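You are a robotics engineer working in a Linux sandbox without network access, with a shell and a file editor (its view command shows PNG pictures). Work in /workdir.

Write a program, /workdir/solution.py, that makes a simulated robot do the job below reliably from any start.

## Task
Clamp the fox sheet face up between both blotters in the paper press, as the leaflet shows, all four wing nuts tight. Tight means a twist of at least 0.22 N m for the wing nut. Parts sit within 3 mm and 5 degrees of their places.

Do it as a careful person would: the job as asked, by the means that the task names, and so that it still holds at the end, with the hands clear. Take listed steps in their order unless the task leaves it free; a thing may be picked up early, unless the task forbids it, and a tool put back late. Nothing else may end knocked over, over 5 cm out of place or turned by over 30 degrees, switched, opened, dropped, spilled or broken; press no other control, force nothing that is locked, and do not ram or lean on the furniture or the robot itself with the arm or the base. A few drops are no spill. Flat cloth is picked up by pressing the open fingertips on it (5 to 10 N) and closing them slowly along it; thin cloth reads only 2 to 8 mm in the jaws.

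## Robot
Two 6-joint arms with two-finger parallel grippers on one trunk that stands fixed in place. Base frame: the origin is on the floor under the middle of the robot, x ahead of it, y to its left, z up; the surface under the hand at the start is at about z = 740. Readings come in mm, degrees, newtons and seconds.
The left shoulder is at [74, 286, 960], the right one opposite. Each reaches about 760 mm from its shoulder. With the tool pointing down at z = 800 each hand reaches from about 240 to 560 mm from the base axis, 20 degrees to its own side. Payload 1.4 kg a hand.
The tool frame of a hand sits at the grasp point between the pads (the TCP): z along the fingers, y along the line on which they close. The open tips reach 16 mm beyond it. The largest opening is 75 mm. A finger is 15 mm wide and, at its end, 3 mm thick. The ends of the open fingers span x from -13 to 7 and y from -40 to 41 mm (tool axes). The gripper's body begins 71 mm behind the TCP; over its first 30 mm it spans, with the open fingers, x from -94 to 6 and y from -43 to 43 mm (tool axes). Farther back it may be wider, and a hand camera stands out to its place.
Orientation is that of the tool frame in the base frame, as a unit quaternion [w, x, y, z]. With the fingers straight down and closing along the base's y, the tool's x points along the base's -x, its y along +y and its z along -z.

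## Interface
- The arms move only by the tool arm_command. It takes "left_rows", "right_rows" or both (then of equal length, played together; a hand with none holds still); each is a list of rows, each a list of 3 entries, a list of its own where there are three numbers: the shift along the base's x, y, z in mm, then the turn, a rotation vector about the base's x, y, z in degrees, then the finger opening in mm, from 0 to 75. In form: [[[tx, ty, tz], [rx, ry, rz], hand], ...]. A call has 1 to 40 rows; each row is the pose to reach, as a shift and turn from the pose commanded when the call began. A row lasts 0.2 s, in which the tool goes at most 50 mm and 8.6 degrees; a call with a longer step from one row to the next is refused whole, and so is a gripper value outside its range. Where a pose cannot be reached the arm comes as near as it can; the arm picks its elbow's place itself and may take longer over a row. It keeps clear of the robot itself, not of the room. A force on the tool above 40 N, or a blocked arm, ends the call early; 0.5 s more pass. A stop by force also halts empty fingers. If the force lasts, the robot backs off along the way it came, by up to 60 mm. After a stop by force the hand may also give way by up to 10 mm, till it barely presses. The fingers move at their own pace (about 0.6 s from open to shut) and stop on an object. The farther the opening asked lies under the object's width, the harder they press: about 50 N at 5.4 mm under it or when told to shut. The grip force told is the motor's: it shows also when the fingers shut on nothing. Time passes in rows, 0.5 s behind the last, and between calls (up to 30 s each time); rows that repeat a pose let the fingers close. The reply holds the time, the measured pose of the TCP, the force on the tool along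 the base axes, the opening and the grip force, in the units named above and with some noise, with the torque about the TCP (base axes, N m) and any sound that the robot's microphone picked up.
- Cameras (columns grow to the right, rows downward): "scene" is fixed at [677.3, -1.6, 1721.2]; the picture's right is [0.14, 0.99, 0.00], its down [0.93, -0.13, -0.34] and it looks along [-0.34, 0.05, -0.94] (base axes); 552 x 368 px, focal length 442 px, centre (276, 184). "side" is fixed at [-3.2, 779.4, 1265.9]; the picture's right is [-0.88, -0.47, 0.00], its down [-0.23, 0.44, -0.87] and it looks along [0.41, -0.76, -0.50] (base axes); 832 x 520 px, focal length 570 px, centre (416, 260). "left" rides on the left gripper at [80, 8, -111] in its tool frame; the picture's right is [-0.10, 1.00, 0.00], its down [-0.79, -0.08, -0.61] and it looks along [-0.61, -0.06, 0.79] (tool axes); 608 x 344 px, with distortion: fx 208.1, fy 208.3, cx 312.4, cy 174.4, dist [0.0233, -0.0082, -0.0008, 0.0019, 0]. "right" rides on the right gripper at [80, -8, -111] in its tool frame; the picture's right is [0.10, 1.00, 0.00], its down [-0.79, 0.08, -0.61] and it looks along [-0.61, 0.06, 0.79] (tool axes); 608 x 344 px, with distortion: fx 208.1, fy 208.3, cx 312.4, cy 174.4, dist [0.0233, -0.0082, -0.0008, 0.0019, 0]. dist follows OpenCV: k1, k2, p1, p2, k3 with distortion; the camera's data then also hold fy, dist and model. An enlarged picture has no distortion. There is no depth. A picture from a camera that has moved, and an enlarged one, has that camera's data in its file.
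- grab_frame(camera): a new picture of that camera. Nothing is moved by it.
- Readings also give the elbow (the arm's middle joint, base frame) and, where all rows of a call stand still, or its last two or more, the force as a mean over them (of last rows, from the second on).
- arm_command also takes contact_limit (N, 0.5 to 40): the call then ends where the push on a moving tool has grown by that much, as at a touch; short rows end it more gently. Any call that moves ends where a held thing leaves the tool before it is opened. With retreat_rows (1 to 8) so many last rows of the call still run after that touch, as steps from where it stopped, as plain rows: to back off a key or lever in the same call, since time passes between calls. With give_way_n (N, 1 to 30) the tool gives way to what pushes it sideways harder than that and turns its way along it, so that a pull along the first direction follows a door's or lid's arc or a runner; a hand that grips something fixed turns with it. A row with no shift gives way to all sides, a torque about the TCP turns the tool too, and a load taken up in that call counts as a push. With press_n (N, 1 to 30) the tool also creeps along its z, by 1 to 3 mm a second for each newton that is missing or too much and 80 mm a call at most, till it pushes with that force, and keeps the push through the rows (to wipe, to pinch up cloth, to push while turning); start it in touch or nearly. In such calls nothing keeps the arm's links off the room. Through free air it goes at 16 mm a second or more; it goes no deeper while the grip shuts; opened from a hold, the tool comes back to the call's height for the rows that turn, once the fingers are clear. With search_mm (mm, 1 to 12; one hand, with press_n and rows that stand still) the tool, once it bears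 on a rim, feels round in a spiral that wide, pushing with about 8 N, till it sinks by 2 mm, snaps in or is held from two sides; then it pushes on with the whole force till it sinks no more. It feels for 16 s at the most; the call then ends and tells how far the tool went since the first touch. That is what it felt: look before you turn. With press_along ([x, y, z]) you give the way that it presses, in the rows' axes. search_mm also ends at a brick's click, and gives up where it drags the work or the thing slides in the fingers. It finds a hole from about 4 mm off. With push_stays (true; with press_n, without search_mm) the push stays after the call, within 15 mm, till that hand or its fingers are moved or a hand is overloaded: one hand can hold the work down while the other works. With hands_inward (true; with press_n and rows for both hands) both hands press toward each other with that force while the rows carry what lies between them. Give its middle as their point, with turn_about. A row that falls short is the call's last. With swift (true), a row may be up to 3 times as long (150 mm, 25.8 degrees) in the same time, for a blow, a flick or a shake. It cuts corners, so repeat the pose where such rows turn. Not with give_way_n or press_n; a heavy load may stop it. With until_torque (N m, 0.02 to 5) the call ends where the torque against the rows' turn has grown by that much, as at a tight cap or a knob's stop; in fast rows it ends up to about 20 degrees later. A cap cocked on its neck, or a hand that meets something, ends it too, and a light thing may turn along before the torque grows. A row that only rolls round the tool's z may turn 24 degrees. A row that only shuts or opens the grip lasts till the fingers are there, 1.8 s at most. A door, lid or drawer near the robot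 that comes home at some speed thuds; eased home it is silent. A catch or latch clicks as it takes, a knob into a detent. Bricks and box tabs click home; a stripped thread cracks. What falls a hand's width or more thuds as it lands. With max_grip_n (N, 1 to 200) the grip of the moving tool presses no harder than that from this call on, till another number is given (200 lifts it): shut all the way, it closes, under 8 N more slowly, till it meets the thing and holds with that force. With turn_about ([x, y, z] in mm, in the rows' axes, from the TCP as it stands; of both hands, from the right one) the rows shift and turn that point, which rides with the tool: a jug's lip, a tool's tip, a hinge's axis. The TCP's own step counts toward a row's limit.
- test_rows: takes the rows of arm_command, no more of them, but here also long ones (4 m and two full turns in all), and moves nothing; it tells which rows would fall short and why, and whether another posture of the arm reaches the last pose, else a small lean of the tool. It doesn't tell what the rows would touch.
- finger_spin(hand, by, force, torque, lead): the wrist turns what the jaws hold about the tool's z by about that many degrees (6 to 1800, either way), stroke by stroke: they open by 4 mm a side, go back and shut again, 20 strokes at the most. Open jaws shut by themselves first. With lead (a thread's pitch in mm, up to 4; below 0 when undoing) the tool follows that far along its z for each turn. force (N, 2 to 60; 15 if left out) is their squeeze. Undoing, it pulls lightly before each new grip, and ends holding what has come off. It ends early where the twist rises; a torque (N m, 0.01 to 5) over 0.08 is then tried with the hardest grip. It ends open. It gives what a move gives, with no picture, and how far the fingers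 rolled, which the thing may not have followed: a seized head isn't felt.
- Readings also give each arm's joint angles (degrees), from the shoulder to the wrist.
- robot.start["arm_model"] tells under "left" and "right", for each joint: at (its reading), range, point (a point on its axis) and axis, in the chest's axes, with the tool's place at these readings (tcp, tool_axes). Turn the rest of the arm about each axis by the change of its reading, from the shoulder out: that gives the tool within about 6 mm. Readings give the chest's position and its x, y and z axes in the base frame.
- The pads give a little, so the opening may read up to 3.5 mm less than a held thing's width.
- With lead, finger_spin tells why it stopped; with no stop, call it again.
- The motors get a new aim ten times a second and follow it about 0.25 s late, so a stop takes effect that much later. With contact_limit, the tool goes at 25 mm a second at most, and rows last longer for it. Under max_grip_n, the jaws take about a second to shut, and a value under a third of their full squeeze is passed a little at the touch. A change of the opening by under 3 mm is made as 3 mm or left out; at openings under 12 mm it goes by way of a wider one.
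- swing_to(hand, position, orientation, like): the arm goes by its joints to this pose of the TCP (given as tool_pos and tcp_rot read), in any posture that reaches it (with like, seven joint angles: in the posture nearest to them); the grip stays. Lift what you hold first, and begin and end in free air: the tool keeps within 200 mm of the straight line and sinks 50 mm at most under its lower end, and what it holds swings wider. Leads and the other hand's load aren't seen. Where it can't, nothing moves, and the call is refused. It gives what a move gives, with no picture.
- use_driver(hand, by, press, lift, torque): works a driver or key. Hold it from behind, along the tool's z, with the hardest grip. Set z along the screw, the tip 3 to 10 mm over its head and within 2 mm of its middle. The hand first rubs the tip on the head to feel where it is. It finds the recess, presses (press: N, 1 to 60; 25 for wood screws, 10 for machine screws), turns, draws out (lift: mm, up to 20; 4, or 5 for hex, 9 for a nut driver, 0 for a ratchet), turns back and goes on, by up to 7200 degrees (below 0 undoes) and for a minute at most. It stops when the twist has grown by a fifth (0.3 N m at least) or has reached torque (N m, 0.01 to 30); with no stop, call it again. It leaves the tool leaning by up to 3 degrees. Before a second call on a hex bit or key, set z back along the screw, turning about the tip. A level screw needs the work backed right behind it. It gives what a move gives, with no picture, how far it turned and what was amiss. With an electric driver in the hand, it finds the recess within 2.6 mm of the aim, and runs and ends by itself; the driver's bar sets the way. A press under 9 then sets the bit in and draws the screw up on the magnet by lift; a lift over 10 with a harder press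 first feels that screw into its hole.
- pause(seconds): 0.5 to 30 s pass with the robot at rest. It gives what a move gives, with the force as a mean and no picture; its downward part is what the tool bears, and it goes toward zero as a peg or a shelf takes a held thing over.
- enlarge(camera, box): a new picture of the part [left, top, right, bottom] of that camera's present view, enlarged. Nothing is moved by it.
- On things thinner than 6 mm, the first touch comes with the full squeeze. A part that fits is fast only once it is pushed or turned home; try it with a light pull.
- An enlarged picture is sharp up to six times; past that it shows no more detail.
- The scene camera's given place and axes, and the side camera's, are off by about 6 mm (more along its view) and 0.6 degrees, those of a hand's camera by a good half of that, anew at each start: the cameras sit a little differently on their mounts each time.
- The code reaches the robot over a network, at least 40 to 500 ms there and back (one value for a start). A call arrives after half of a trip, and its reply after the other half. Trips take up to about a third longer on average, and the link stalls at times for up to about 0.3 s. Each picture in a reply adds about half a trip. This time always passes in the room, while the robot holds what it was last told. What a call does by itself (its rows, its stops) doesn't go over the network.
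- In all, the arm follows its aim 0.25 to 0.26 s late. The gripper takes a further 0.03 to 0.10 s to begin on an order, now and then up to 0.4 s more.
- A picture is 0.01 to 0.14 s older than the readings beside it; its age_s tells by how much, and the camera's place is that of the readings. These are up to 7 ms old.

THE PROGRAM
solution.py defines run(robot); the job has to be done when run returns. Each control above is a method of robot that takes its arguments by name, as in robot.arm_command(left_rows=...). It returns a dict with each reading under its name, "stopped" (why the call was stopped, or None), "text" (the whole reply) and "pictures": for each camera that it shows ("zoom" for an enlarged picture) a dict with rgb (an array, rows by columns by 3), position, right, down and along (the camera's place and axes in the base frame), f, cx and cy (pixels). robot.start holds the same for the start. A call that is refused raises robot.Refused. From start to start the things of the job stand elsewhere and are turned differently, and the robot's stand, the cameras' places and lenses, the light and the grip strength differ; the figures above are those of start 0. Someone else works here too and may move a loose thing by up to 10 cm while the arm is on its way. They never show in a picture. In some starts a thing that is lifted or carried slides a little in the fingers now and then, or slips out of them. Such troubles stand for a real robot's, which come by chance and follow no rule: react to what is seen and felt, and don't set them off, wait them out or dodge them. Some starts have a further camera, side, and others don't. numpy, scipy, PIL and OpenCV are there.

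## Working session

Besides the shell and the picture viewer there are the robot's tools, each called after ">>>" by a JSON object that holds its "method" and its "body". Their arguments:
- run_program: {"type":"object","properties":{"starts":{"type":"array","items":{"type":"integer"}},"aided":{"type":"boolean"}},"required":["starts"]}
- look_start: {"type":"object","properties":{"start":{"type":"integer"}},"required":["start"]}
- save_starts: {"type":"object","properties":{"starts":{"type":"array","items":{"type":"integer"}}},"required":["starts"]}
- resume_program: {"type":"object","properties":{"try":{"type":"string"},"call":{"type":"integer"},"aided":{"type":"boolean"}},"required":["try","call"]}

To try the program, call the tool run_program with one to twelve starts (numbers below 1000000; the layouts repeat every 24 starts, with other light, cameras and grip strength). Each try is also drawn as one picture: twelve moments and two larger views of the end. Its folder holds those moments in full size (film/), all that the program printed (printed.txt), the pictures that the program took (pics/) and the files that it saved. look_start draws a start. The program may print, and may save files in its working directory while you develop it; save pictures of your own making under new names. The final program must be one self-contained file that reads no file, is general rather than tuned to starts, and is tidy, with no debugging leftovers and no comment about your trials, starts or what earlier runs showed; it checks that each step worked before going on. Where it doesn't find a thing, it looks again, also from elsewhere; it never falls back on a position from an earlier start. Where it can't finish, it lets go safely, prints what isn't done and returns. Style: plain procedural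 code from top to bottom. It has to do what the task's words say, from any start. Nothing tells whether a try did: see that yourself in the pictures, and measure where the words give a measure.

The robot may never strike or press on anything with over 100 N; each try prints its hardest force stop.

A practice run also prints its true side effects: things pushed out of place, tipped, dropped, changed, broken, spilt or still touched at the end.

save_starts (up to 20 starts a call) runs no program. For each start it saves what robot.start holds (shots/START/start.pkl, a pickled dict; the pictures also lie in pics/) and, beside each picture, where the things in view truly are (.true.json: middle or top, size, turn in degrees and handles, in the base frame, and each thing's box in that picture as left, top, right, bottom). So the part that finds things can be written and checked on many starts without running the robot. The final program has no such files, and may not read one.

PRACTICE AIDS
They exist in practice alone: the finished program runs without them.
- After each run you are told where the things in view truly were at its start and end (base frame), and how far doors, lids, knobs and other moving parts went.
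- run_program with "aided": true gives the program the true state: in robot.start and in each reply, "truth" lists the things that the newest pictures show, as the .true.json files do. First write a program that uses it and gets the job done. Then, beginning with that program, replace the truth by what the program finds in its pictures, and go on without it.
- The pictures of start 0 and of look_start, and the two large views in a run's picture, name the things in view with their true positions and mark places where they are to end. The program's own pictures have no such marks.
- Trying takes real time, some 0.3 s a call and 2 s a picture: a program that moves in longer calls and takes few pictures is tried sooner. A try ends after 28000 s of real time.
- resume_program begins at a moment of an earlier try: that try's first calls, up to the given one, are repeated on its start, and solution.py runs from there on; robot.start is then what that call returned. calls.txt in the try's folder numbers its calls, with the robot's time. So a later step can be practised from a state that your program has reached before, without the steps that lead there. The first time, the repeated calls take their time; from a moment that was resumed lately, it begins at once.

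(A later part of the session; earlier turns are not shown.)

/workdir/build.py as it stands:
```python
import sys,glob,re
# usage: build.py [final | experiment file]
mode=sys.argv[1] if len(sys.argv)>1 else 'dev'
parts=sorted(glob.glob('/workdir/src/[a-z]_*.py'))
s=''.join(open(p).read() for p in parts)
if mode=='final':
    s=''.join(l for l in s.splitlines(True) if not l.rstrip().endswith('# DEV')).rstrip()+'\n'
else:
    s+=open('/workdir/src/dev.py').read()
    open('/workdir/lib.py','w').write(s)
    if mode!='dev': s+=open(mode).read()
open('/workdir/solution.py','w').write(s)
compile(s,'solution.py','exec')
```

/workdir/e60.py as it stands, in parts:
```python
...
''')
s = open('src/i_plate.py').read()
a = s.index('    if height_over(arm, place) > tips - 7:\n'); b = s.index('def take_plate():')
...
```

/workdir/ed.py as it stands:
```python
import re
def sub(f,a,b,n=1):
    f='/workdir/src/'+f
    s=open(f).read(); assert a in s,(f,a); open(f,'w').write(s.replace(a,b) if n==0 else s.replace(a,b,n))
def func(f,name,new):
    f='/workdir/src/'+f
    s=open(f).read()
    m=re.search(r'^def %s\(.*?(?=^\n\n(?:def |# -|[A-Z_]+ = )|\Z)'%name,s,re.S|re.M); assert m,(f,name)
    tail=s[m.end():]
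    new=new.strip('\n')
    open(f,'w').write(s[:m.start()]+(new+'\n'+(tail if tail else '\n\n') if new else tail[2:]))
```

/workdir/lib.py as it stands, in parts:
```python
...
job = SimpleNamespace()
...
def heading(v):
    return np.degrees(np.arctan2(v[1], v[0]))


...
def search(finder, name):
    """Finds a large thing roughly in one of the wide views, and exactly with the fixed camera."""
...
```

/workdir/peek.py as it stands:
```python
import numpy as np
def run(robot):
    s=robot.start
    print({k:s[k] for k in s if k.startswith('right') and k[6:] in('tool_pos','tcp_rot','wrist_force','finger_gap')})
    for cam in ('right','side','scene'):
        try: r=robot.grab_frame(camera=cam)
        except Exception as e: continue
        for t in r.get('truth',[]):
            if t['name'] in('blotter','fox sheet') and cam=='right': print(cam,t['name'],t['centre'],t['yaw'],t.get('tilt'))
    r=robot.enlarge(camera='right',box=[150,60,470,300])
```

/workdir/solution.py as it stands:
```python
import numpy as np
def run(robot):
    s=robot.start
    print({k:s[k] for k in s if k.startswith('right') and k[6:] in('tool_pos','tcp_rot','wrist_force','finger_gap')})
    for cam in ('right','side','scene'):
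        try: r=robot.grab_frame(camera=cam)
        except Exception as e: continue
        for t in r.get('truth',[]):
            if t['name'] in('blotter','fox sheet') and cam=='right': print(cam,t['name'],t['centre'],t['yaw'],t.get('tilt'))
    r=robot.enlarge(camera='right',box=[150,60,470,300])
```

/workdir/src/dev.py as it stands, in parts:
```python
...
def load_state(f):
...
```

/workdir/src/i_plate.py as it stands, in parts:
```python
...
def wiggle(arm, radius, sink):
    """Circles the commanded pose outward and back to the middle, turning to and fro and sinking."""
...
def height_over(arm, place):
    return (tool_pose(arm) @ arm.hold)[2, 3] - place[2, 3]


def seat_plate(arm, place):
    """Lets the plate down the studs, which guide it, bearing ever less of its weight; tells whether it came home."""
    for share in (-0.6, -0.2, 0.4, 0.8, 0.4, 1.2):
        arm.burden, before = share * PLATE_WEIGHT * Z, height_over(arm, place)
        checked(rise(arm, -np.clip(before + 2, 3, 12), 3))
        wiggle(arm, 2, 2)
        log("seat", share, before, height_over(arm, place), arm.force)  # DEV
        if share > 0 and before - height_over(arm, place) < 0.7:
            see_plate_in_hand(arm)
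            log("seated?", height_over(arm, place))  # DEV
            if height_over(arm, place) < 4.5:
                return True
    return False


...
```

```bash
cd /workdir && cat src/l_moving.py
```

```text
# ---------------------------------------------------------------- moving things to where the arms can work

# The larger this is, in square mm, the later the towed press swings in behind its stud.
SWING_LAG = 36000


def see_press(guesses, reach):
    """Measures with the fixed camera where the closed press stands, which is near one of the guessed bases."""
    plates = [base @ inv(job.base) @ job.plate.T for base in guesses]
    view = scene_view([apply(T, corners(PRESS)) for T in plates], reach + 15)
    guesses = nudged(best_overlaps(view, COVERED_PLATE, plates, reach)[0])
    T, found = best_fit(view, COVERED_PLATE, guesses, 5, [30, 30, 0.02, 0.02, 0.02, 5], 0.9)
    show("press", view, between(plates[0], T), found)  # DEV
    if found < 0.6:
        raise Trouble("the press is not where it was")
    press_is_at(levelled(levelled(T, job.plate.T[2, 3]) @ inv(job.plate.T) @ job.base, BASE_Z))


def leading_seat(shift):
    return max(job.seats, key=lambda seat: stud_tip(seat) @ shift)


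def towed(shift):
    """Where the base ends when its leading stud is drawn along by the shift: it swings in behind that stud."""
    seat, base = leading_seat(shift), job.base
    for _ in range(5):
        tip = stud_tip(seat, base)
        swing_in = np.degrees(np.cross(tip - base[:3, 3], shift / 5)[2] / SWING_LAG)
        base = shifted(turned(base, tip, Z, swing_in), shift / 5)
    return base


def off_path(target, points):
    """How far the points lie from the ground that the press may sweep on its way to the target."""
    way = between(job.base, target)
    return np.min([box_distance(twisted(job.base, share * way * [1, 1, 1, 1, 1, turn]), (*PRESS, 200), points)
                   for share in np.linspace(0, 1, 10) for turn in (0.3, 1.5)], axis=0)


def within_one_reach(base, spare):
    seats = sorted(job.seats, key=lambda seat: -stud_tip(seat, base)[0])
    return any(all(spin_room(arm, seat, base) > spare for seat in seats) for arm in job.arms)


def working_place():
    """The nearest place for the press where one hand can turn all four nuts."""
    if within_one_reach(job.base, 6 if job.home is None else 2) and over_board(job.base[:3, 3], -22):
        return job.base
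    rack = apply(job.rack, along_sides(corners((50, 70)), 6)[0])
    grid = itertools.product(range(-200, 41, 10), range(-105, 361, 15), [0])
    shifts = sorted(grid, key=lambda d: np.hypot(1.2 * d[0], d[1]))
    bases = [towed(np.array(shift, float)) for shift in shifts if np.hypot(*shift[:2]) > 24]
    for inset, spare in ((72, 15), (58, 12), (45, 9), (40, 7), (32, 5)):
        for base in bases:
            if (over_board(base[:3, 3], -inset) and within_one_reach(base, spare)
                    and off_path(base, rack).min() > min(10, off_path(job.base, rack).min() - 3)):
                return base
    raise Trouble("there is no place where a hand reaches all four studs")


def haul(arm, way, weight=0.0):
    """Slides the gripped press along the twist, bearing this weight, and lets go; tells how far the hand came.

    The pull that this takes is learnt from how far the soft arm falls short or runs ahead.
    """
    start, length, share = tool_pose(arm), np.linalg.norm(way[:2]) + 0.01, 0.0
    pull = 2 * unit(way[:3])
    for _ in range(int(length / 20) + 10):
        step = 30 if (1 - share) * length > 50 else 15
        goal = twisted(start, way * min(share + step / length, 1))
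        goal[2, 3] = tool_pose(arm)[2, 3]
        arm.burden = -pull - weight * Z
        checked(glide(arm, goal, speed=6))
        share = between(start, tool_pose(arm))[:2] @ way[:2] / length ** 2
        log("haul", share * length, pull[:2], between(goal, tool_pose(arm)), arm.force)  # DEV
        if (1 - share) * length < 3 or arm.adrift:
            break
        short = between(tool_pose(arm), goal)[:3] * [1, 1, 0]
        pull = pull + (0.09 if short @ pull > 0 else 0.16) * short
        pull = pull * min(1, 16 / np.linalg.norm(pull))
    arm.burden = 0 * Z
    checked(send(arm, joint_rows(arm, [arm.q], 8)))
    come = between(start, tool_pose(arm)) * [1, 1, 0, 0, 0, 1]
    let_go(arm, NUT_OPENING, "laid")
    checked(rise(arm, 45))
    park(arm)
    return come


def take_stud(arm, seat, yaw):
    if seat.nut:
        foot, gap, wings = come_to_nut(arm, seat)
        return take_hub(arm, foot + gap * Z, wings_at(arm, foot, wings)[0])

    def round_stud(tip):
        return tips_round(tip - 4 * Z, pointing_down(yaw, SPIN_LEAN), tip[2] - 0.75 * bare_length(seat))

    tip = stud_tip(seat)
    travel(arm, shifted(round_stud(tip), 22 * Z), 36)
    tip = find_stud(hand_view(arm, [tip, tip - 20 * Z], 26), seat, tip, 18)
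    checked(glide(arm, shifted(round_stud(tip), 14 * Z), round_stud(tip), speed=8))
    return shut_round(arm, round_stud(tip), 8)


def tow_press(target):
    """Draws the press along by a stud, so that nothing rubs on the sheets, which are not clamped yet."""
    seat = leading_seat(between(job.base, target)[:3])
    shift, options = stud_tip(seat, target) - stud_tip(seat), []
    for arm, turn in itertools.product(job.arms, range(-80, 81, 20)):
        yaw = heading(stud_tip(seat) - arm.root) + turn
        T = on_stud(seat, yaw, SPIN_LEAN)
        room = min(room_for(arm, T, NUT_OPENING, names_at(seat)), joints_for(arm, shifted(T, shift + 40 * Z))[1], 12)
        options.append((room - abs(turn) / 100, arm, yaw))
    room, arm, yaw = max(options, key=lambda o: o[0])
    if room < 0:
        raise Trouble("no hand can draw the press to where it is wanted")
    log("TOW", arm.name, seat.index, shift, between(job.base, target), room)  # DEV
    job.home = job.base if job.home is None else job.home
    take_stud(arm, seat, yaw)
    guess = towed(haul(arm, np.r_[shift, 0, 0, 0])[:3])
    see_press([turned(guess, stud_tip(seat, guess), Z, a) for a in (0, 4, -4, 8, -8, 12, -12, 16, -16)], 16)
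    rel("blotter", "press plate")  # DEV


def plan_slide(target):
    """The arm and the grip on the handle with which the press can be slid to the target."""
    options, skip = [], ["handle", "plate", "stud", "base"] + [name_of(part) for part in press_parts()]
    for arm, (grip, lean) in itertools.product(job.arms, handle_grips()):
        ends = [job.plate.T @ grip, target @ inv(job.base) @ job.plate.T @ grip]
        room = room_along(arm, ends + [shifted(T, 45 * Z) for T in ends])
        if (room > 1 and posture_ok(arm, ends[0], HANDLE_OPENING, 1, skip[:2])
                and posture_ok(arm, ends[1], HANDLE_OPENING, 5, skip)):
            options.append((min(room, 24) - abs(lean) / 4, arm, grip))
    if not options:
        raise Trouble("no hand can slide the press to where it is wanted")
    return max(options, key=lambda o: o[0])[1:]


def slide_press(target):
    """Slides the clamped press by its handle, with a part of its weight taken off the board."""
    arm, grip = plan_slide(target)
    log("SLIDE", arm.name, grip[:3, 2], between(job.base, target))  # DEV
    plate = job.plate.T
    take_handle(arm, grip)
    come = haul(arm, between(job.base, target), 4)
    job.plate.T = plate
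    see_press(swivelled(twisted(job.base, come), (0, 4, -4)), 20)
    rel("blotter", "press plate")  # DEV


def setting_down(kind, hold, R, spot):
    """The tool pose, turned as R, in which the held part or the fingers just touch the spot."""
    T = pose(R, spot - R @ apply(hold, kind.middle))
    lowest = np.vstack([apply(T @ hold, np.vstack(kind.body)), apply(T, TIP_CORNERS)])[:, 2].min()
    return shifted(T, (spot[2] - lowest) * Z)


def righting_lean(kind, hold, wanted=0):
    """The lean in which the hand holds the part most nearly at the wanted tilt, and by how much it misses that."""
    tilts = {lean: tipped(kind, pose(pointing_down(0, lean), 0 * Z) @ hold) for lean in range(-28, 45, 3)}
    return min(((lean, abs(tilt - wanted)) for lean, tilt in tilts.items()), key=lambda item: item[1])


def free_spots(part, near, target):
    """Places on the board with room for the fingers and off the press's way; roomy ones near the point come first."""
    grid = itertools.product(np.arange(30 - BOARD[0], 120, 20), np.arange(30 - BOARD[1], BOARD[1] - 29, 20), [0])
    spots = apply(job.board, list(grid))
    room = clearances(np.c_[spots + 8 * Z, np.zeros(len(spots))][:, None], ["table", "board", name_of(part)]).min(0)
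    cost = np.linalg.norm(spots - near, axis=1) - np.minimum(room, 60) - 25 * over_board(spots, -45)
    free = (room > 42) & (off_path(target, spots) > 52)
    return spots[free][np.argsort(cost[free])]


def ways_to_take(part, righting, original=None):
    """Arm, grip (turn and lean) and the lean for setting down, for the proper grips on a part; the best first.

    A nut that has tipped beyond its side is righted in steps, from one way of resting to the next.
    """
    options, tilt = [], tilt_of(part.T)
    for_nut = (0, 35) if tilt < 105 else (85, 12) if tilt < 150 else (118, 12)
    wanted, allowed = (0, 50) if part.kind is WASHER else for_nut
    skews = (0, 10, -10, 20, -20) if part.kind is WASHER and not lies_flat(part) else (0,)
    for arm, lean in itertools.product(job.arms, range(-25, 45, 6)):
        for turn, askew in itertools.product([best_grip(arm, part, lean)[1]] if lies_flat(part) else (0, 180), skews):
            T = grip_pose(part, turn + askew, lean)
            later, miss = righting_lean(part.kind, inv(T) @ part.T, wanted) if righting else (lean, 0)
            room = room_for(arm, T, grip_size(part)[1], [name_of(original or part)]) if miss < allowed else 0
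            if room > 0:
                rating = min(room, 8) - miss / 2 - (abs(lean - 8) + abs(later - 8)) / 12 - abs(askew) / 2 + whim()
                options.append((rating, arm, (turn + askew, lean), later))
    return [option[1:] for option in sorted(options, key=lambda o: -o[0])]


def ways_to_pinch(part):
    """The same for any way at all to get the fingertips round a part that is hemmed in."""
    options = []
    for arm, grip in itertools.product(job.arms, itertools.product(range(0, 360, 15), range(-24, 45, 11), (0, 5, -5))):
        turn, lean, back = grip
        room = room_for(arm, grip_pose(part, *grip), grip_size(part, turn)[1], [name_of(part)])
        if room > 0:
            rating = min(room, 5) - abs(back) / 3 - abs(lean - 8) / 12 - abs(wrap(turn, 90)) / 30 + whim()
            options.append((rating, arm, grip, lean))
    return [option[1:] for option in sorted(options, key=lambda o: -o[0])]


def plan_setting_down(arm, part, hold, lean, takers, target):
    """The tool pose that sets the part on a free spot: upright for one of the takers, else ready for righting.

    A nut is held poorly by its wing tips, so it is not carried far that way.
    """
    near = np.mean([hand.root * [1, 1, 0] + [330, 0, BOARD_Z] for hand in [arm] + takers[:1]], axis=0)
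    if part.kind is NUT and not lies_flat(part):
        near, takers = (3 * part.T[:3, 3] + near) / 4, takers and job.arms
    for spot in free_spots(part, near, target)[:40]:
        for turn in (0, 30, -30, 60, -60, 90, -90):
            T = setting_down(part.kind, hold, pointing_down(heading(spot - arm.root) + turn, lean), spot)
            if room_for(arm, T, grip_size(part)[1], [name_of(part)]) < 3:
                continue
            laid = SimpleNamespace(kind=part.kind, T=T @ hold)
            if tipped(part.kind, laid.T) > 55:
                if ways_to_take(laid, True, part):
                    return T
                continue
            laid.T = levelled(laid.T, spot[2] - underside(part.kind))
            if not takers or any(best_grip(taker, laid, SPIN_LEAN, part)[0] > 4 for taker in takers):
                return T
    return None


def set_down(arm, T):
    part = arm.held
    travel(arm, shifted(T, 35 * Z))
    settle(arm, shifted(T, 35 * Z), 3, 2)
    try:
        bear_down(arm, T, 2)
    except Slip:
        print("A part shifted in the fingers as it was set down.")
    let_go(arm, min(75, max(arm.gap, grip_size(part)[0]) + 16))
    checked(rise(arm, 40))
    look_at(arm, part, 14)
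    to_floor(part)


def moves_for(parts, takers):
    """Parts, each with ways to take it and with the hands that should reach it afterwards; the most useful first."""
    for righting, wanted in ((True, takers), (True, []), (False, [])):
        for part in parts:
            if (wanted is takers or not lies_flat(part)) and whim() < 4:
                yield part, ways_to_take(part, righting), wanted
    for part in parts:
        yield part, ways_to_pinch(part), []


def move_small(parts, takers, target):
    """Brings one of the washers or nuts to a free spot off the press's way, if it can be upright and to a taker."""
    for part, ways, wanted in moves_for(parts, takers):
        for arm, grip, later in ways[:12]:
            T = plan_setting_down(arm, part, inv(grip_pose(part, *grip)) @ part.T, later, wanted, target)
            if T is not None:
                log("MOVE", arm.name, part.T[:3, 3], tilt_of(part.T), grip, later, T[:3, 3])  # DEV
                if pick_small(arm, part, *grip):
                    set_down(arm, T)
                return
    raise Trouble("no hand can move a loose part to a better place")
```

```bash
cd /workdir && cat > t76.py <<'E'
import re,sys,glob,ast
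for d in sorted(sum([glob.glob('runs/%s_start*'%a) for a in sys.argv[1:]],[])):
    out=[];last=None;tag=''
    L=open(d+'/log.txt').read().split('\n')
    for i,l in enumerate(L):
        if 'TRUE' in l and 'otter' in l:
            m=re.findall(r"\('otter', \[([-\d.]+), ([-\d.]+), ([-\d.]+)\], (?:np.float64\()?([-\d.]+)",l)
            if not m: continue
            top=max(m,key=lambda t:float(t[2]))
            if float(top[2])<-3.5 or float(top[2])>5: continue
            nxt=L[i+1] if i+1<len(L) else ''
            s=re.search(r'snapshot (\w+)',nxt)
            prev=L[i-1]
            tag=s[1] if s else 'T' if 'TIGHTEN' in prev else 'press' if '_press' in prev else '.'
            v='%d,%d'%(float(top[0]),float(top[1]))
            if tag not in('T','.') or v!=last: out.append('%s:%s'%(tag,v))
            last=v
    print(d[5:],' '.join(out))
E
python3 t76.py 060 057
```

```text
057_start84 .:-1,-3 .:1,9
057_start85 .:0,1 .:-2,0 .:-1,1
057_start86 
057_start87 .:-5,-2
057_start88 .:0,-1 .:0,0
057_start89 .:-1,1 .:-1,-1 .:0,4
057_start90 .:-1,2 .:0,0 .:1,4
057_start91 .:-2,0 .:0,1
057_start92 .:0,1 .:2,1
057_start93 .:-3,-2 .:-1,-2 .:0,6
057_start94 .:0,0 .:11,1
057_start95 .:-6,1
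060_start84 laid2:-1,-4 .:1,1 sheets:1,1 plate:0,1 washers:0,1 press:2,0 down1:1,1 down2:2,1 down3:2,0 down4:2,0 T:1,0 T:2,1 T:2,0 tight:2,0 press:2,0 press:2,0
060_start85 laid2:-12,11 .:1,2 .:0,1 sheets:0,1 plate:0,1 press:1,-1 washers:1,-1 down1:1,-1 down2:1,0 down3:1,0 down4:2,0 T:1,-1 tight:1,-1 press:1,-1 press:1,-1
060_start86 laid2:-4,3 .:0,0 sheets:0,0 plate:1,0 press:2,-1 washers:2,-1 down1:1,-1 down2:2,0 down3:2,0 down4:2,-1 T:2,0 T:3,0 T:2,-1 tight:2,-1 press:2,0 press:2,0
060_start87 laid2:-7,-13 .:1,-1 .:-1,-1 .:0,0 sheets:0,0 plate:0,-1 press:0,-2 washers:0,-2 down1:0,-2 down2:0,-2 down3:0,-2 down4:0,-2 T:0,-1 T:0,-2 T:-1,-2 T:0,-2 tight:0,-2 press:0,-2 press:0,-2
060_start88 laid2:0,-4 .:0,0 sheets:0,0 plate:0,0 press:1,-1 washers:1,-1 down1:2,-1 down2:2,-1 down3:2,-1 down4:2,-1 T:1,-2 T:1,-1 T:1,-2 tight:1,-1 press:1,-1 press:1,-1
060_start89 laid2:-2,1 .:-1,0 sheets:-1,0 plate:1,0 press:1,0 washers:1,0 down1:0,-1 down2:1,0 down3:-1,0 down4:0,0 T:0,-1 T:0,0 T:-1,0 T:0,0 T:-1,0 T:-1,1 T:-1,0 T:-1,1 T:-1,0 T:-1,1 tight:-1,1 press:-1,1 press:-1,0
060_start90 laid2:1,4 .:-1,0 sheets:-1,0 plate:-1,0 press:0,-1 washers:0,-1 down1:0,-1 down2:0,-1 down3:1,-1 down4:1,0 T:0,0 T:1,0 T:0,-1 T:0,0 T:-1,0 T:0,-1 T:0,0 T:0,-1 T:0,0 T:0,-1 tight:0,-1 press:0,0 press:0,0
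060_start91 laid2:-1,1 .:0,1 sheets:0,1 plate:0,1 press:1,0 washers:1,0 down1:1,0 down2:0,0 down3:0,0
060_start92 laid2:-1,4 .:0,1 sheets:0,1 plate:-1,1 press:1,0 washers:1,0 down1:2,0 down2:1,0 down3:1,0 down4:2,0 .:1,0 .:2,1 .:2,0 .:2,1 .:2,0 .:1,0 .:2,0 tight:2,0 press:1,0 press:1,0
060_start93 laid2:0,0 sheets:0,0 plate:0,0 press:1,-1 washers:1,-1 down1:1,-1 down2:0,-1 down3:0,-1 down4:0,-2 T:-1,-2 T:0,-2 T:0,-1 T:0,-2 T:-1,-2 T:0,-2 T:0,-1 T:0,-2 T:0,-1 T:-1,-1 tight:0,-1 press:0,-1
060_start94 laid2:-4,0 .:0,1 sheets:0,1 plate:2,2 washers:2,2 press:2,1 down1:2,2 down2:2,2 down3:2,2 down4:2,2 T:2,1 T:1,1 tight:1,1 press:2,1
060_start95 laid2:-2,5 .:-1,0 sheets:-1,0 plate:1,2 press:0,1 washers:0,1 down1:0,1 down2:-1,1 down3:0,1 down4:-1,1 T:0,1 T:-1,2 T:0,1 T:0,2 T:-1,2 T:0,1 T:-1,1 T:-1,2 T:0,1 tight:-1,2 press:0,2 press:0,2
```

```bash
cd /workdir && for d in runs/076_* runs/074_*; do echo -n "${d:9} "; grep "\] seat" $d/log.txt | awk '{ if ($3=="seat") printf "%s>%s ", $5,$6; else printf "=%s | ", $4}'; echo -n " lowers: "; grep -c "\] lower" $d/log.txt; done; ls runs/076_start140
```

```text
start138 14.14>-1.52 -1.52>-1.59 -1.59>-0.69 =-0.49 |  lowers: 2
start139 15.73>-1.39 -1.39>-1.15 -1.15>-0.05 =-0.01 |  lowers: 2
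start140 16.15>0.80 0.80>0.32 0.32>1.17 =0.92 |  lowers: 14
start141 14.75>0.65 0.65>0.59 0.59>1.39 =1.40 |  lowers: 2
start142 17.44>0.48 0.48>-0.79 -0.79>-1.60 -1.60>-1.79 =-1.87 |  lowers: 2
start143 15.89>-1.10 -1.10>-1.03 -1.03>0.09 =0.03 |  lowers: 2
start145 16.21>0.45 0.45>-0.55 -0.55>-1.46 -1.46>-1.45 =-1.43 |  lowers: 2
start146 17.14>1.51 1.51>0.26 0.26>0.25 =0.32 |  lowers: 2
start147 15.82>0.30 0.30>-0.38 -0.38>0.16 =0.14 |  lowers: 2
start148 15.22>-1.50 -1.50>-1.57 -1.57>-0.74 =-0.70 |  lowers: 2
start150 16.99>-0.12 -0.12>-0.95 -0.95>-0.51 =-0.47 |  lowers: 2
start151 16.71>-0.43 -0.43>-1.10 -1.10>-0.51 =-0.45 |  lowers: 2
start111  lowers: 0
start121 15.79>0.26 0.26>-0.34 -0.34>-0.77 =-0.76 |  lowers: 2
start123 14.75>-1.09 -1.09>-1.06 -1.06>0.36 =0.40 |  lowers: 2
start128 14.53>-0.22 -0.22>-0.98 -0.98>-1.50 =-1.38 |  lowers: 2
start132 15.44>-0.67 -0.67>-1.12 -1.12>-0.97 =-0.91 |  lowers: 2
start133 14.32>-1.46 -1.46>-1.10 -1.10>-0.20 =-0.20 |  lowers: 2
start134 14.33>0.84 0.84>-0.34 -0.34>-1.58 -1.58>-2.60 -2.60>-2.47 =-2.22 |  lowers: 2
start135 15.87>0.67 0.67>-0.15 -0.15>-0.16 =-0.14 |  lowers: 2
start136 10.90>-0.68 -0.68>-0.99 -0.99>-0.66 =-0.55 |  lowers: 4
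start137 13.61>-1.29 -1.29>-0.86 -0.86>0.11 =0.14 |  lowers: 2
start144 13.07>-0.38 -0.38>-0.28 -0.28>-0.24 =-0.79 |  lowers: 2
start149 16.17>0.57 0.57>-0.30 -0.30>-0.54 =-0.48 |  lowers: 2
calls.txt
dbg
film
film.png
log.txt
moves.pkl
pics
printed.txt
solution.py
state_cal.pkl
state_down1.pkl
state_down2.pkl
state_down3.pkl
state_down4.pkl
state_laid0.pkl
state_laid1.pkl
state_laid2.pkl
state_plate.pkl
state_sheets.pkl
state_tight.pkl
state_trouble341.pkl
state_washers.pkl
```

```bash
cd /workdir && python3 - <<'E'
from ed import *
sub('i_plate.py','''        wiggle(arm, 2, 2)
''','''        if height_over(arm, place) > max(3, before - 5):
            wiggle(arm, 2, 2)
''')
sub('i_plate.py','''    """Lets the plate down the studs, which guide it, bearing ever less of its weight; tells whether it came home."""''','''    """Lets the plate down the studs, bearing ever less of its weight; tells whether it came home.

    It is shaken only where it sticks, as it would drag the upper blotter once it lies on that.
    """''')
E
python3 build.py && python3 - <<'E'
from off import *
for n in ('cal','laid0','laid1','laid2','sheets','trouble341','plate','washers'):
    load_state('runs/076_start140/state_%s.pkl'%n); print(n,job.base[:3,3],heading(job.base[:3,0]))
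E
sed -n '/snapshot sheets/,/#296/p' runs/076_start140/log.txt | grep -v ">>" | cut -c1-150; sed -n '/^def stack_sheets/,$p' src/h_sheets.py
```

```text
cal [459.59  30.79 770.5 ] 0.8795298146869239
laid0 [459.59  30.79 770.5 ] 0.8795298146869239
laid1 [459.59  30.79 770.5 ] 0.8795298146869239
laid2 [459.59  30.79 770.5 ] 0.8795298146869239
sheets [459.59  30.79 770.5 ] 0.8795298146869239
trouble341 [459.59  30.79 770.5 ] 0.8795298146869239
plate [455.32  31.09 770.5 ] 1.6798383308100457
washers [352.57 140.22 770.5 ] -12.817945111144377
[375 #255] snapshot sheets
[375 #255] plate room 11.75
[375 #255] PLAN left [ 0.42  0.   -0.91]
[378 #256] regain left False [-0.09  0.   -0.   -0.    0.01  0.01]
[382 #258] 090_plate [-2.61  7.46 -0.57  0.41  0.11  0.01] 1.00
[387 #261] gap 21.80 22.00
[390 #263] 091_inhand [ 0.3  -2.84 -0.03  0.4  -0.06  0.4 ] 0.92
[391 #264] regain left False [ -3.96  -1.2  -10.84  -0.79   1.36   0.16]
[396 #266] 092_plate [-2.86 -4.41  0.01 -0.   -0.   -0.47] 0.84
[398 #268] 093_inhand [1.98 2.12 1.72 0.41 0.96 1.44] 0.80
[402 #272] 094_plate [-1.01  0.98 -0.    0.   -0.   -1.37] 0.88
[402 #272] hover [ 1.24 -0.88  1.05 -0.04  0.24  1.56] [-0.04 -0.05  0.04  0.01  0.13  0.07]
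[407 #276] settle gave up [ 0.26  0.26 -0.9   0.09 -0.05 -0.17]
[407 #277] 095_plate [-0.02 -0.15 -0.    0.   -0.   -0.05] 0.86
[407 #277] hover [ 0.31  0.46 -0.9   0.09 -0.05 -0.13] [-0.04  0.27 -0.59  0.07 -0.03  0.06]
[410 #278] lower 4.13 [ 0.84 -1.33 34.03 -0.22 -0.11  0.12] [ 1.4 -0.5  1.6]
[414 #279] lower 0.71 [ 2.65 -0.68 30.61  0.02 -0.71  0.09] [ 1.6 -1.7  3.5]
[416 #281] 096_inhand [ 0.46  1.4  -1.61 -0.33  1.11  0.56] 0.90
[419 #284] 097_plate [-0.74 -1.76 -0.    0.   -0.   -0.32] 0.90
[419 #284] hover [ 0.7   2.71 -0.88  0.32 -0.13  0.44] [-0.07  0.28 -0.53  0.2  -0.02  0.08]
[424 #288] settle gave up [ 1.65 -1.2   0.32 -1.08  0.17  0.2 ]
[424 #289] 098_plate [-0.42  0.1  -0.    0.   -0.    0.09] 0.89
[424 #289] hover [ 1.99 -1.87  0.35 -1.08  0.17  0.12] [-0.07  0.28 -0.53  0.22  0.07  0.08]
[427 #293] 099_plate [-0.04  0.14 -0.    0.   -0.   -0.06] 0.91
[427 #293] hover [-0.03 -0.96 -0.3  -0.89  0.6   0.13] [-0.07  0.28 -0.53  0.07  0.04  0.08]
[427 #294] 100_plate [ 0.04 -0.03 -0.    0.   -0.   -0.01] 0.91
[427 #294] hover [-0.07 -0.93 -0.3  -0.89  0.6   0.14] [-0.07  0.28 -0.53  0.07  0.04  0.08]
[431 #295] lower 1.22 [-0.5   0.89 31.12  0.6  -0.87 -0.18] [-1.   1.4 -1.5]
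[436 #296] lower -1.29 [ 3.1  -1.58 28.61 -0.01 -1.81 -0.34] [ 0.  -0.4  1.2]
def stack_sheets():
    for index, sheet in enumerate(job.sheets):
        if sheet.state == "racked":
            arm, grip = plan_sheet(index)
            take_sheet(arm, sheet, grip)
        if sheet.state == "held":
            lay_sheet(holder_of(sheet), index)
            rel("blotter", "fox sheet"); snapshot("laid%d" % index)  # DEV
        if index == job.stacked:
            true_up(index)
            if sheet.kind is FOX:
                check_face(sheet)
                see_laid(0, False)
            if index == 2:
                check_covered()
            job.stacked += 1
    rel("blotter", "fox sheet"); snapshot("sheets")  # DEV
```

```bash
cd /workdir && sed -n '195,460p' src/h_sheets.py; cp peek.py solution.py
```

```text
        high, low = on_show(index, place, tilt)
        travel(arm, high @ inv(arm.hold))
        if see_held_sheet(arm) < 15:
            break
    check_base()
    checked(glide(arm, low @ inv(arm.hold), speed=10))
    settle(arm, low @ inv(arm.hold), 1.2, 3)
    error, wanted = height_error(arm), propped(place, sheet.kind, tilt)
    see_held_sheet(arm)
    checked(glide(arm, shifted(wanted, (2.5 - max(0, error)) * Z) @ inv(arm.hold), speed=4))
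    log("touch", between(wanted, tool_pose(arm) @ arm.hold), arm.force)  # DEV
    ease_down(arm, place, tilt, error)
    park(arm)


def rough_offset(view, index):
    """About where a laid blotter is, by the blue that it shows; blue over the lower one's margin tells nothing."""
    image, shown = top_down(view, BASE_Z)
    if index:
        lower, fox = (box_distance(sheet.T, (*sheet.kind.half[:2], 99), map_points(BASE_Z)) for sheet in job.sheets[:2])
        shown &= (lower > 1) | (fox < -1)
    yaws, near = heading(job.base[:3, 0]) + np.arange(-24, 25, 2), np.linalg.norm(MAP - job.base[:2, 3], axis=2) < 80
    for T in rectangles((2 * bluish(image) - 1) * shown, BLOTTER.half[:2], BASE_Z, yaws, near, 1):
        T = inv(job.base) @ T
        return np.r_[T[:2, 3], heading(T[:3, 0])]
    raise Trouble("a sheet is not on the base")


def without_wood(view):
    """The view with the base's wood, its shades and its outline evenly light, and with what is blue dark."""
    wood = sample(view.image, project(view, apply(job.base, along_sides(corners(np.subtract(PRESS, 6)), 20)[0])))
    blue = view.image[..., 2:] - view.image[..., :1] * np.percentile(wood[:, 2] / (wood[:, 0] + 1), 35)
    return altered(view, image=np.clip(120 - blue, 0, 120).repeat(3, 2).astype("f4"))


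def see_laid(index, afresh):
    """Measures a laid sheet's offset from its place (shift and turn in the base's axes); tells whether it was seen.

    The upper blotter shows a clear edge only where it juts over the lower one, elsewhere a faint shade.
    """
    sheet = job.sheets[index]
    level = job.base @ flat(0, 0, stack_height(index + 1) - sheet.kind.half[2])
    view = scene_view(apply(level, corners(sheet.kind.half)), 35)
    reach = 24 if afresh and sheet.kind is FOX else 7
    if afresh and sheet.kind is BLOTTER:
        sheet.offset = rough_offset(view, index)
        log("rough", sheet.offset)  # DEV
    P, D = along_sides(corners(sheet.kind.half), 30)
    normals = np.cross(D, Z)
    effects = np.c_[normals[:, :2], np.radians(np.cross(P, normals)[:, 2])]
    shown = in_sight(view, apply(level, P)) & uncovered(view.T[:3, 3], apply(level, P), view.screens, 4)

    def seen(view, rule):
        expected, span = level @ flat(*sheet.offset[:2], 0, sheet.offset[2]), reach * pixels_per_mm(view, level)
        spots, _, strength = find_edges(view, expected, P, D, rule, span)
        job.last_fit = view, spots, strength * shown, strength * shown  # DEV
        jut = ((apply(inv(level), back_project(view, spots, level[2, 3])) - P) * normals).sum(1)
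        return jut, strength * shown / max(shown.sum(), 40)

    clear_jut, clear = seen(view, blue_outside) if sheet.kind is FOX else seen(without_wood(view), dark_inside)
    faint_jut, faint = seen(view, shaded_outside) if index == 2 else (0, 0 * clear)
    beneath = effects @ job.sheets[0].offset if index == 2 else -99
    best = sheet.offset
    for step, count in ((1, reach), (0.15, 8)):
        shifts = np.arange(-count, count + 1) * step
        offsets = best + np.array(list(itertools.product(shifts, shifts, np.arange(-8, 9) * step * 0.6)))
        juts = offsets @ effects.T
        score = (np.exp(-((np.maximum(juts, beneath) - clear_jut) / (0.6 + step)) ** 2 / 2) @ clear
                 + (np.exp(-((juts - faint_jut) / (0.6 + step)) ** 2 / 2) * (juts < beneath - 1)) @ faint / 2)
        best = offsets[np.argmax(score - 0.002 * np.linalg.norm(offsets - sheet.offset, axis=1))]
    show("laid", view, index, best, score.max(), shown.sum())  # DEV
    if score.max() > 0.3:
        sheet.offset, sheet.T = best, level @ flat(*best[:2], 0, best[2])
    return score.max() > 0.3


def sheet_offset(index):
    check_base()
    if not see_laid(index, True):
        raise Trouble("a sheet is not on the base")
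    return job.sheets[index].offset


def amiss(offset):
    """The shift of a sheet with this offset, and as much of its turn, in radians, as is worth correcting."""
    return offset * [1, 1, 0], np.radians(offset[2] - np.clip(offset[2], -1.5, 1.5))


def way_home(offset, spot):
    """The shift that takes a spot of a sheet with this offset to where the spot belongs."""
    shift, turn = amiss(offset)
    return -shift - turn * np.cross(Z, spot)


def left_askew(offset, spot):
    """How many mm the sheet is still out of place, by its turn about the spot, when that spot is drawn home."""
    shift, turn = amiss(offset)
    return abs(RUB_RADIUS ** 2 * turn - np.cross(spot, shift)[2]) / np.hypot(RUB_RADIUS, np.linalg.norm(spot))


def touching_corner(R):
    """From the TCP to the lowest point of the nearly shut fingers."""
    points = SLIDING_CORNERS @ R.T
    return points[points[:, 2] < points[:, 2].min() + 1].mean(0)


def sliding_step(arm, q, corner, shift):
    """The change of the sliding joints that shifts the touching corner so."""
    step = np.zeros(6)
    step[SLIDING_JOINTS] = np.linalg.solve(levers(arm, q + arm.errors[:6], corner)[SLIDING_JOINTS].T, shift)
    return step


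def sliding_room(arm, q, skip):
    """The room that the hand has to spare in this posture, with a wide berth for the studs."""
    T = true_pose(arm, q)
    others = [name for name in obstacles() if not name.startswith("stud")]
    return min(room_for(arm, T, SLIDING_OPENING, skip, lift=25), clearance(tool_balls(T, SLIDING_OPENING), others) - 9)


def sliding_poses(sheet, spot):
    """The rating, the arm and the tool pose of each way to put the fingertips on the spot.

    The hand leans far over, so that the soft wrist keeps the touch light, with its camera to one side.
    """
    skip = [name_of(other) for other in job.sheets if other.state == "laid"]
    outline = apply(sheet.T, along_sides(corners(sheet.kind.half), 8)[0])
    point, shift = apply(sheet.T, spot + sheet.kind.half[2] * Z), job.base[:3, :3] @ way_home(sheet.offset, spot)
    for arm, lean, turn in itertools.product(job.arms, (28, 34, 40, 46, 52), (-105, -92, -80, 80, 92, 105)):
        outward = unit((point - arm.root) * [1, 1, 0])
        R = rot(np.cross(outward, Z), lean) @ pointing_down(heading(outward) + turn)
        corner = touching_corner(R)
        T = pose(R, point - corner)
        q, room = joints_for(arm, T)
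        if room > 4:
            end = q + sliding_step(arm, q, corner, unit(shift) * min(np.linalg.norm(shift) + 4, 16))
            room = min(sliding_room(arm, q, skip), sliding_room(arm, end, skip))
        if room > 0 and joints_for(arm, T)[1] > 4:
            shown = uncovered(job.scene_pose[:3, 3], outline, arm_bodies(arm, q), 4).reshape(2, 2, -1)
            slope = np.degrees(np.arcsin(unit(levers(arm, q, corner)[3])[2]))
            yield (min(room, 10) - abs(abs(slope) - 38) / 2 + 2 * shown.sum((0, 2)).min()
                   - 3 * max(0, outward @ unit(shift)) + (point - sheet.T[:3, 3]) @ shift / 150 + whim(), arm, T)


def plan_sliding(sheet, shunned):
    """The spot, the arm and the tool pose with which a laid sheet is best drawn to its place."""
    spots = np.array(list(itertools.product((-50, -25, 0, 25, 50), (-34, -17, 0, 17, 34), [0])), float)
    spots = [spot for spot in spots if all(np.linalg.norm(spot - bad) > 26 for bad in shunned)]
    options, tried = [], 0
    for spot in sorted(spots, key=lambda spot: left_askew(sheet.offset, spot)):
        poses = list(sliding_poses(sheet, spot))
        options += [(rating - 7 * max(0.7, left_askew(sheet.offset, spot)), spot, arm, T) for rating, arm, T in poses]
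        tried += bool(poses)
        if tried == 8:
            break
    if not options:
        raise Trouble("no hand can reach a sheet that is out of place")
    return max(options, key=lambda o: o[0])[1:]


def bearing(arm, q):
    """The joint command under which the tool at q bears its burden and no joint is urged on."""
    return q + arm.sag - SOFTNESS * load_torques(arm, q)


def touch_lightly(arm, height):
    """Swings the fingertips down by the wrist until they rest on something, as is expected with the TCP that high."""
    arm.burden, lead = 1.5 * Z, WRIST_DRAG
    for _ in range(18):
        before = tool_pose(arm)[2, 3]
        checked(send(arm, joint_rows(arm, [bearing(arm, arm.q) + lead * np.eye(6)[3]], 3)))
        if before - tool_pose(arm)[2, 3] < 0.8:
            if before < height + 2.5 or lead > WRIST_DRAG + 1.2:
                return
            lead += 0.7
    raise Trouble("the fingertips did not get down on the sheet")


def draw_home(arm, index, spot, corner, farthest):
    """Draws the sheet under the fingertips step by step, and presses harder where it does not follow them."""
    sheet, each, goal = job.sheets[index], np.arange(6), arm.q.copy()
    leads = np.outer([0, 1, -1], FRICTION_BAND)
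    leads[:, 3] = WRIST_DRAG, WRIST_DRAG, 0
    fingertip, slipped, least = tool_pose(arm)[:3, :3].T @ corner, 0 * Z, 1.5
    arm.burden = SLIDING_FORCES[index] * Z
    for near_enough in np.linspace(0.7, 1.6, 20):
        home = job.base[:3, :3] @ way_home(sheet.offset, spot)
        near_edge = (np.abs(spot + slipped @ sheet.T[:3, :3]) > sheet.kind.half - 10)[:2].any()
        if not near_enough < np.linalg.norm(home) < farthest or np.linalg.norm(slipped) > 20 or near_edge:
            break
        step = sliding_step(arm, arm.q, corner, unit(home) * np.clip(0.8 * np.linalg.norm(home), least, 5))
        way = (np.sign(step) * (np.abs(step) > [1, 0.06, 1, 0.2, 0.1, 1])).astype(int)
        goal[SLIDING_JOINTS] = (arm.q + step)[SLIDING_JOINTS]
        tip_was, spot_was = apply(tool_pose(arm), fingertip), apply(sheet.T, spot)
        q0 = arm.q  # DEV
        checked(send(arm, joint_rows(arm, [bearing(arm, goal) + leads[way, each]], 2)))
        leads[way, each] += 0.6 * (goal - arm.q) * np.abs(way) * (each != 3)
        if not see_laid(index, False):
            break
        followed = apply(sheet.T, spot) - spot_was
        slip = (apply(tool_pose(arm), fingertip) - tip_was - followed) * [1, 1, 0]
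        slipped, least = slipped + slip, 1.5 * (np.linalg.norm(followed) < 0.3)
        if slip @ unit(home) > 1.2 and np.linalg.norm(slipped) > 3:
            arm.burden = min(1.4 * arm.burden[2], HARDEST_SLIDING) * Z
        outward = unit((tool_pose(arm)[:3, 3] - arm.root) * [1, 1, 0])  # DEV
        log("  drag", np.array([home @ outward, np.cross(outward, home)[2]]), "want", step[SLIDING_JOINTS], "got", (arm.q - q0)[:5], "e", (inverse(arm, arm.command)[0] - arm.q)[SLIDING_JOINTS], "slip", np.array([slip @ outward, np.cross(outward, slip)[2]]), arm.burden[2])  # DEV
    log("slid", sheet.offset, np.linalg.norm(slipped), arm.burden[2])  # DEV


def slide_sheet(index, shunned):
    """Rests the fingertips on a laid sheet and draws it toward its place under the fixed camera.

    A spot from which the sheet goes the wrong way is given up and shunned.
    """
    sheet = job.sheets[index]
    spot, arm, T = plan_sliding(sheet, shunned[-2:])
    farthest = np.linalg.norm(way_home(sheet.offset, spot)) + 3.5
    q, corner = joints_for(arm, T)[0], touching_corner(T[:3, :3])
    log("slide with", arm.name, spot[:2], left_askew(sheet.offset, spot), T[:3, 2], q, sheet.offset)  # DEV
    lift = np.eye(6)[3] / levers(arm, q, corner)[3, 2]
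    travel(arm, shifted(true_pose(arm, q + 10 * lift), 15 * Z), SLIDING_OPENING)
    checked(glide(arm, true_pose(arm, q + 10 * lift), speed=8))
    touch_lightly(arm, T[2, 3])
    log("touched", between(T, tool_pose(arm)), arm.q - q)  # DEV
    if see_laid(index, False):
        draw_home(arm, index, spot, corner, farthest)
    if np.linalg.norm(way_home(sheet.offset, spot)) > farthest:
        shunned.append(spot)
    checked(send(arm, joint_rows(arm, [bearing(arm, arm.q)], 4)))
    arm.burden = 0 * Z
    checked(send(arm, joint_rows(arm, [bearing(arm, arm.q + 12 * lift)], 4)))
    checked(rise(arm, 25, 8))
    park(arm)


def true_up(index):
    """Measures a laid sheet and slides it to its place where that is needed."""
    shunned = []
    for shift, turn in ((1.2, 2.5), (1.4, 2.8), (1.5, 3), (1.7, 3.2), (1.8, 3.4), (2, 3.5), (2.2, 3.6), (2.4, 3.8)):
        offset = sheet_offset(index)
        if np.hypot(*offset[:2]) < shift and abs(offset[2]) < turn:
            return
        slide_sheet(index, shunned)
        rel("blotter", "fox sheet")  # DEV
    raise Trouble("a sheet could not be brought to its place")


def check_face(sheet):
    points = apply(sheet.T, box_points((60, 40, 0), 2))
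    view = scene_view(points, 5)
    colours = sample(view.image, project(view, points))
    if np.mean(contrast(colours, np.percentile(colours, 90, axis=0)) > 0.12) < 0.04:
        raise Trouble("the fox sheet does not lie face up")


def check_covered():
    """Makes sure that bare wood shows on all sides of the upper blotter."""
    points = apply(job.base, along_sides(corners(np.add(BLOTTER.half, 7)), 20)[0])
    view = scene_view(points, 10)
    colours = sample(view.image, project(view, points))
    paleness = (colours[:, 2] / (colours[:, 0] + 1)).reshape(4, 20)[:, 4:-4]
    show("covered", view, np.median(paleness, 1) / np.percentile(paleness, 30))  # DEV
    if np.median(paleness, 1).max() > 1.3 * np.percentile(paleness, 30):
        raise Trouble("a sheet has slid out from under the upper blotter")
```

>>> {"method": "resume_program", "body": {"try": "076_start140", "call": 277, "aided": true}}

```text
start 140: the program ran to its end; ended at 409 s after 4 calls; force stops 0; side effects: press lid is still touched; picture: runs/079_start140/film.png
truly, at the start (base frame, mm): press base middle [466.0, 19.0, 776.0], turned -89.0 degrees; blotter middle [483.0, -208.0, 815.0], turned 90.0 degrees; fox sheet middle [483.0, -161.0, 805.0], turned -90.0 degrees; blotter middle [483.0, -258.0, 815.0], turned 90.0 degrees; press plate middle [481.0, 369.0, 767.0], turned -177.0 degrees; spacer washer middle [274.0, 245.0, 750.0], turned 97.0 degrees; spacer washer middle [493.0, 209.0, 752.0], turned 146.0 degrees; spacer washer middle [447.0, 212.0, 752.0], turned -120.0 degrees; spacer washer middle [326.0, 214.0, 752.0], turned 162.0 degrees; wing nut middle [326.0, -110.0, 758.0], turned 160.0 degrees; wing nut middle [326.0, -172.0, 758.0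], turned 175.0 degrees; wing nut middle [309.0, -216.0, 756.0], turned -65.0 degrees; wing nut middle [327.0, -280.0, 756.0], turned -84.0 degrees; sheet holder middle [483.0, -210.0, 762.0], turned -90.0 degrees; press drawing board middle [438.0, 50.0, 744.0], turned -90.0 degrees
truly, at the end (base frame, mm): press base middle [462.0, 19.0, 776.0], turned -88.0 degrees; blotter middle [462.0, 20.0, 771.0], turned -88.0 degrees; fox sheet middle [463.0, 20.0, 772.0], turned -89.0 degrees; blotter middle [463.0, 19.0, 774.0], turned -90.0 degrees; press plate middle [466.0, 19.0, 830.0], turned 91.0 degrees; spacer washer middle [255.0, 239.0, 744.0], turned 109.0 degrees; spacer washer middle [489.0, 209.0, 752.0], turned 147.0 degrees; spacer washer middle [443.0, 214.0, 752.0], turned -121.0 degrees; spacer washer middle [322.0, 213.0, 752.0], turned 163.0 degrees; wing nut middle [324.0, -111.0, 758.0], turned 161.0 degrees; wing nut middle [324.0, -173.0, 758.0], turned 176.0 degrees; wing nut middle [308.0, -221.0, 756.0], turned -64.0 degrees; wing nut middle [327.0, -284.0, 756.0], turned -83.0 degrees; press drawing board middle [432.0, 50.0, 744.0], turned -89.0 degrees; sheet holder middle [481.0, -211.0, 762.0], turned -90.0 degrees; leaflet middle [738.0, 100.0, 873.0], turned -97.0 degrees
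{'right_tool_pos': [83.9, -583.4, 1044.9], 'right_tcp_rot': [0.136, 0.663, 0.725, -0.125], 'right_wrist_force': [0.8, -0.9, 0.3], 'right_finger_gap': 3.8}
right blotter [462.0, 20.0, 771.0] -88.0 0
right fox sheet [463.0, 20.0, 772.0] -89.0 0
right blotter [463.0, 19.0, 774.0] -90.0 0
```

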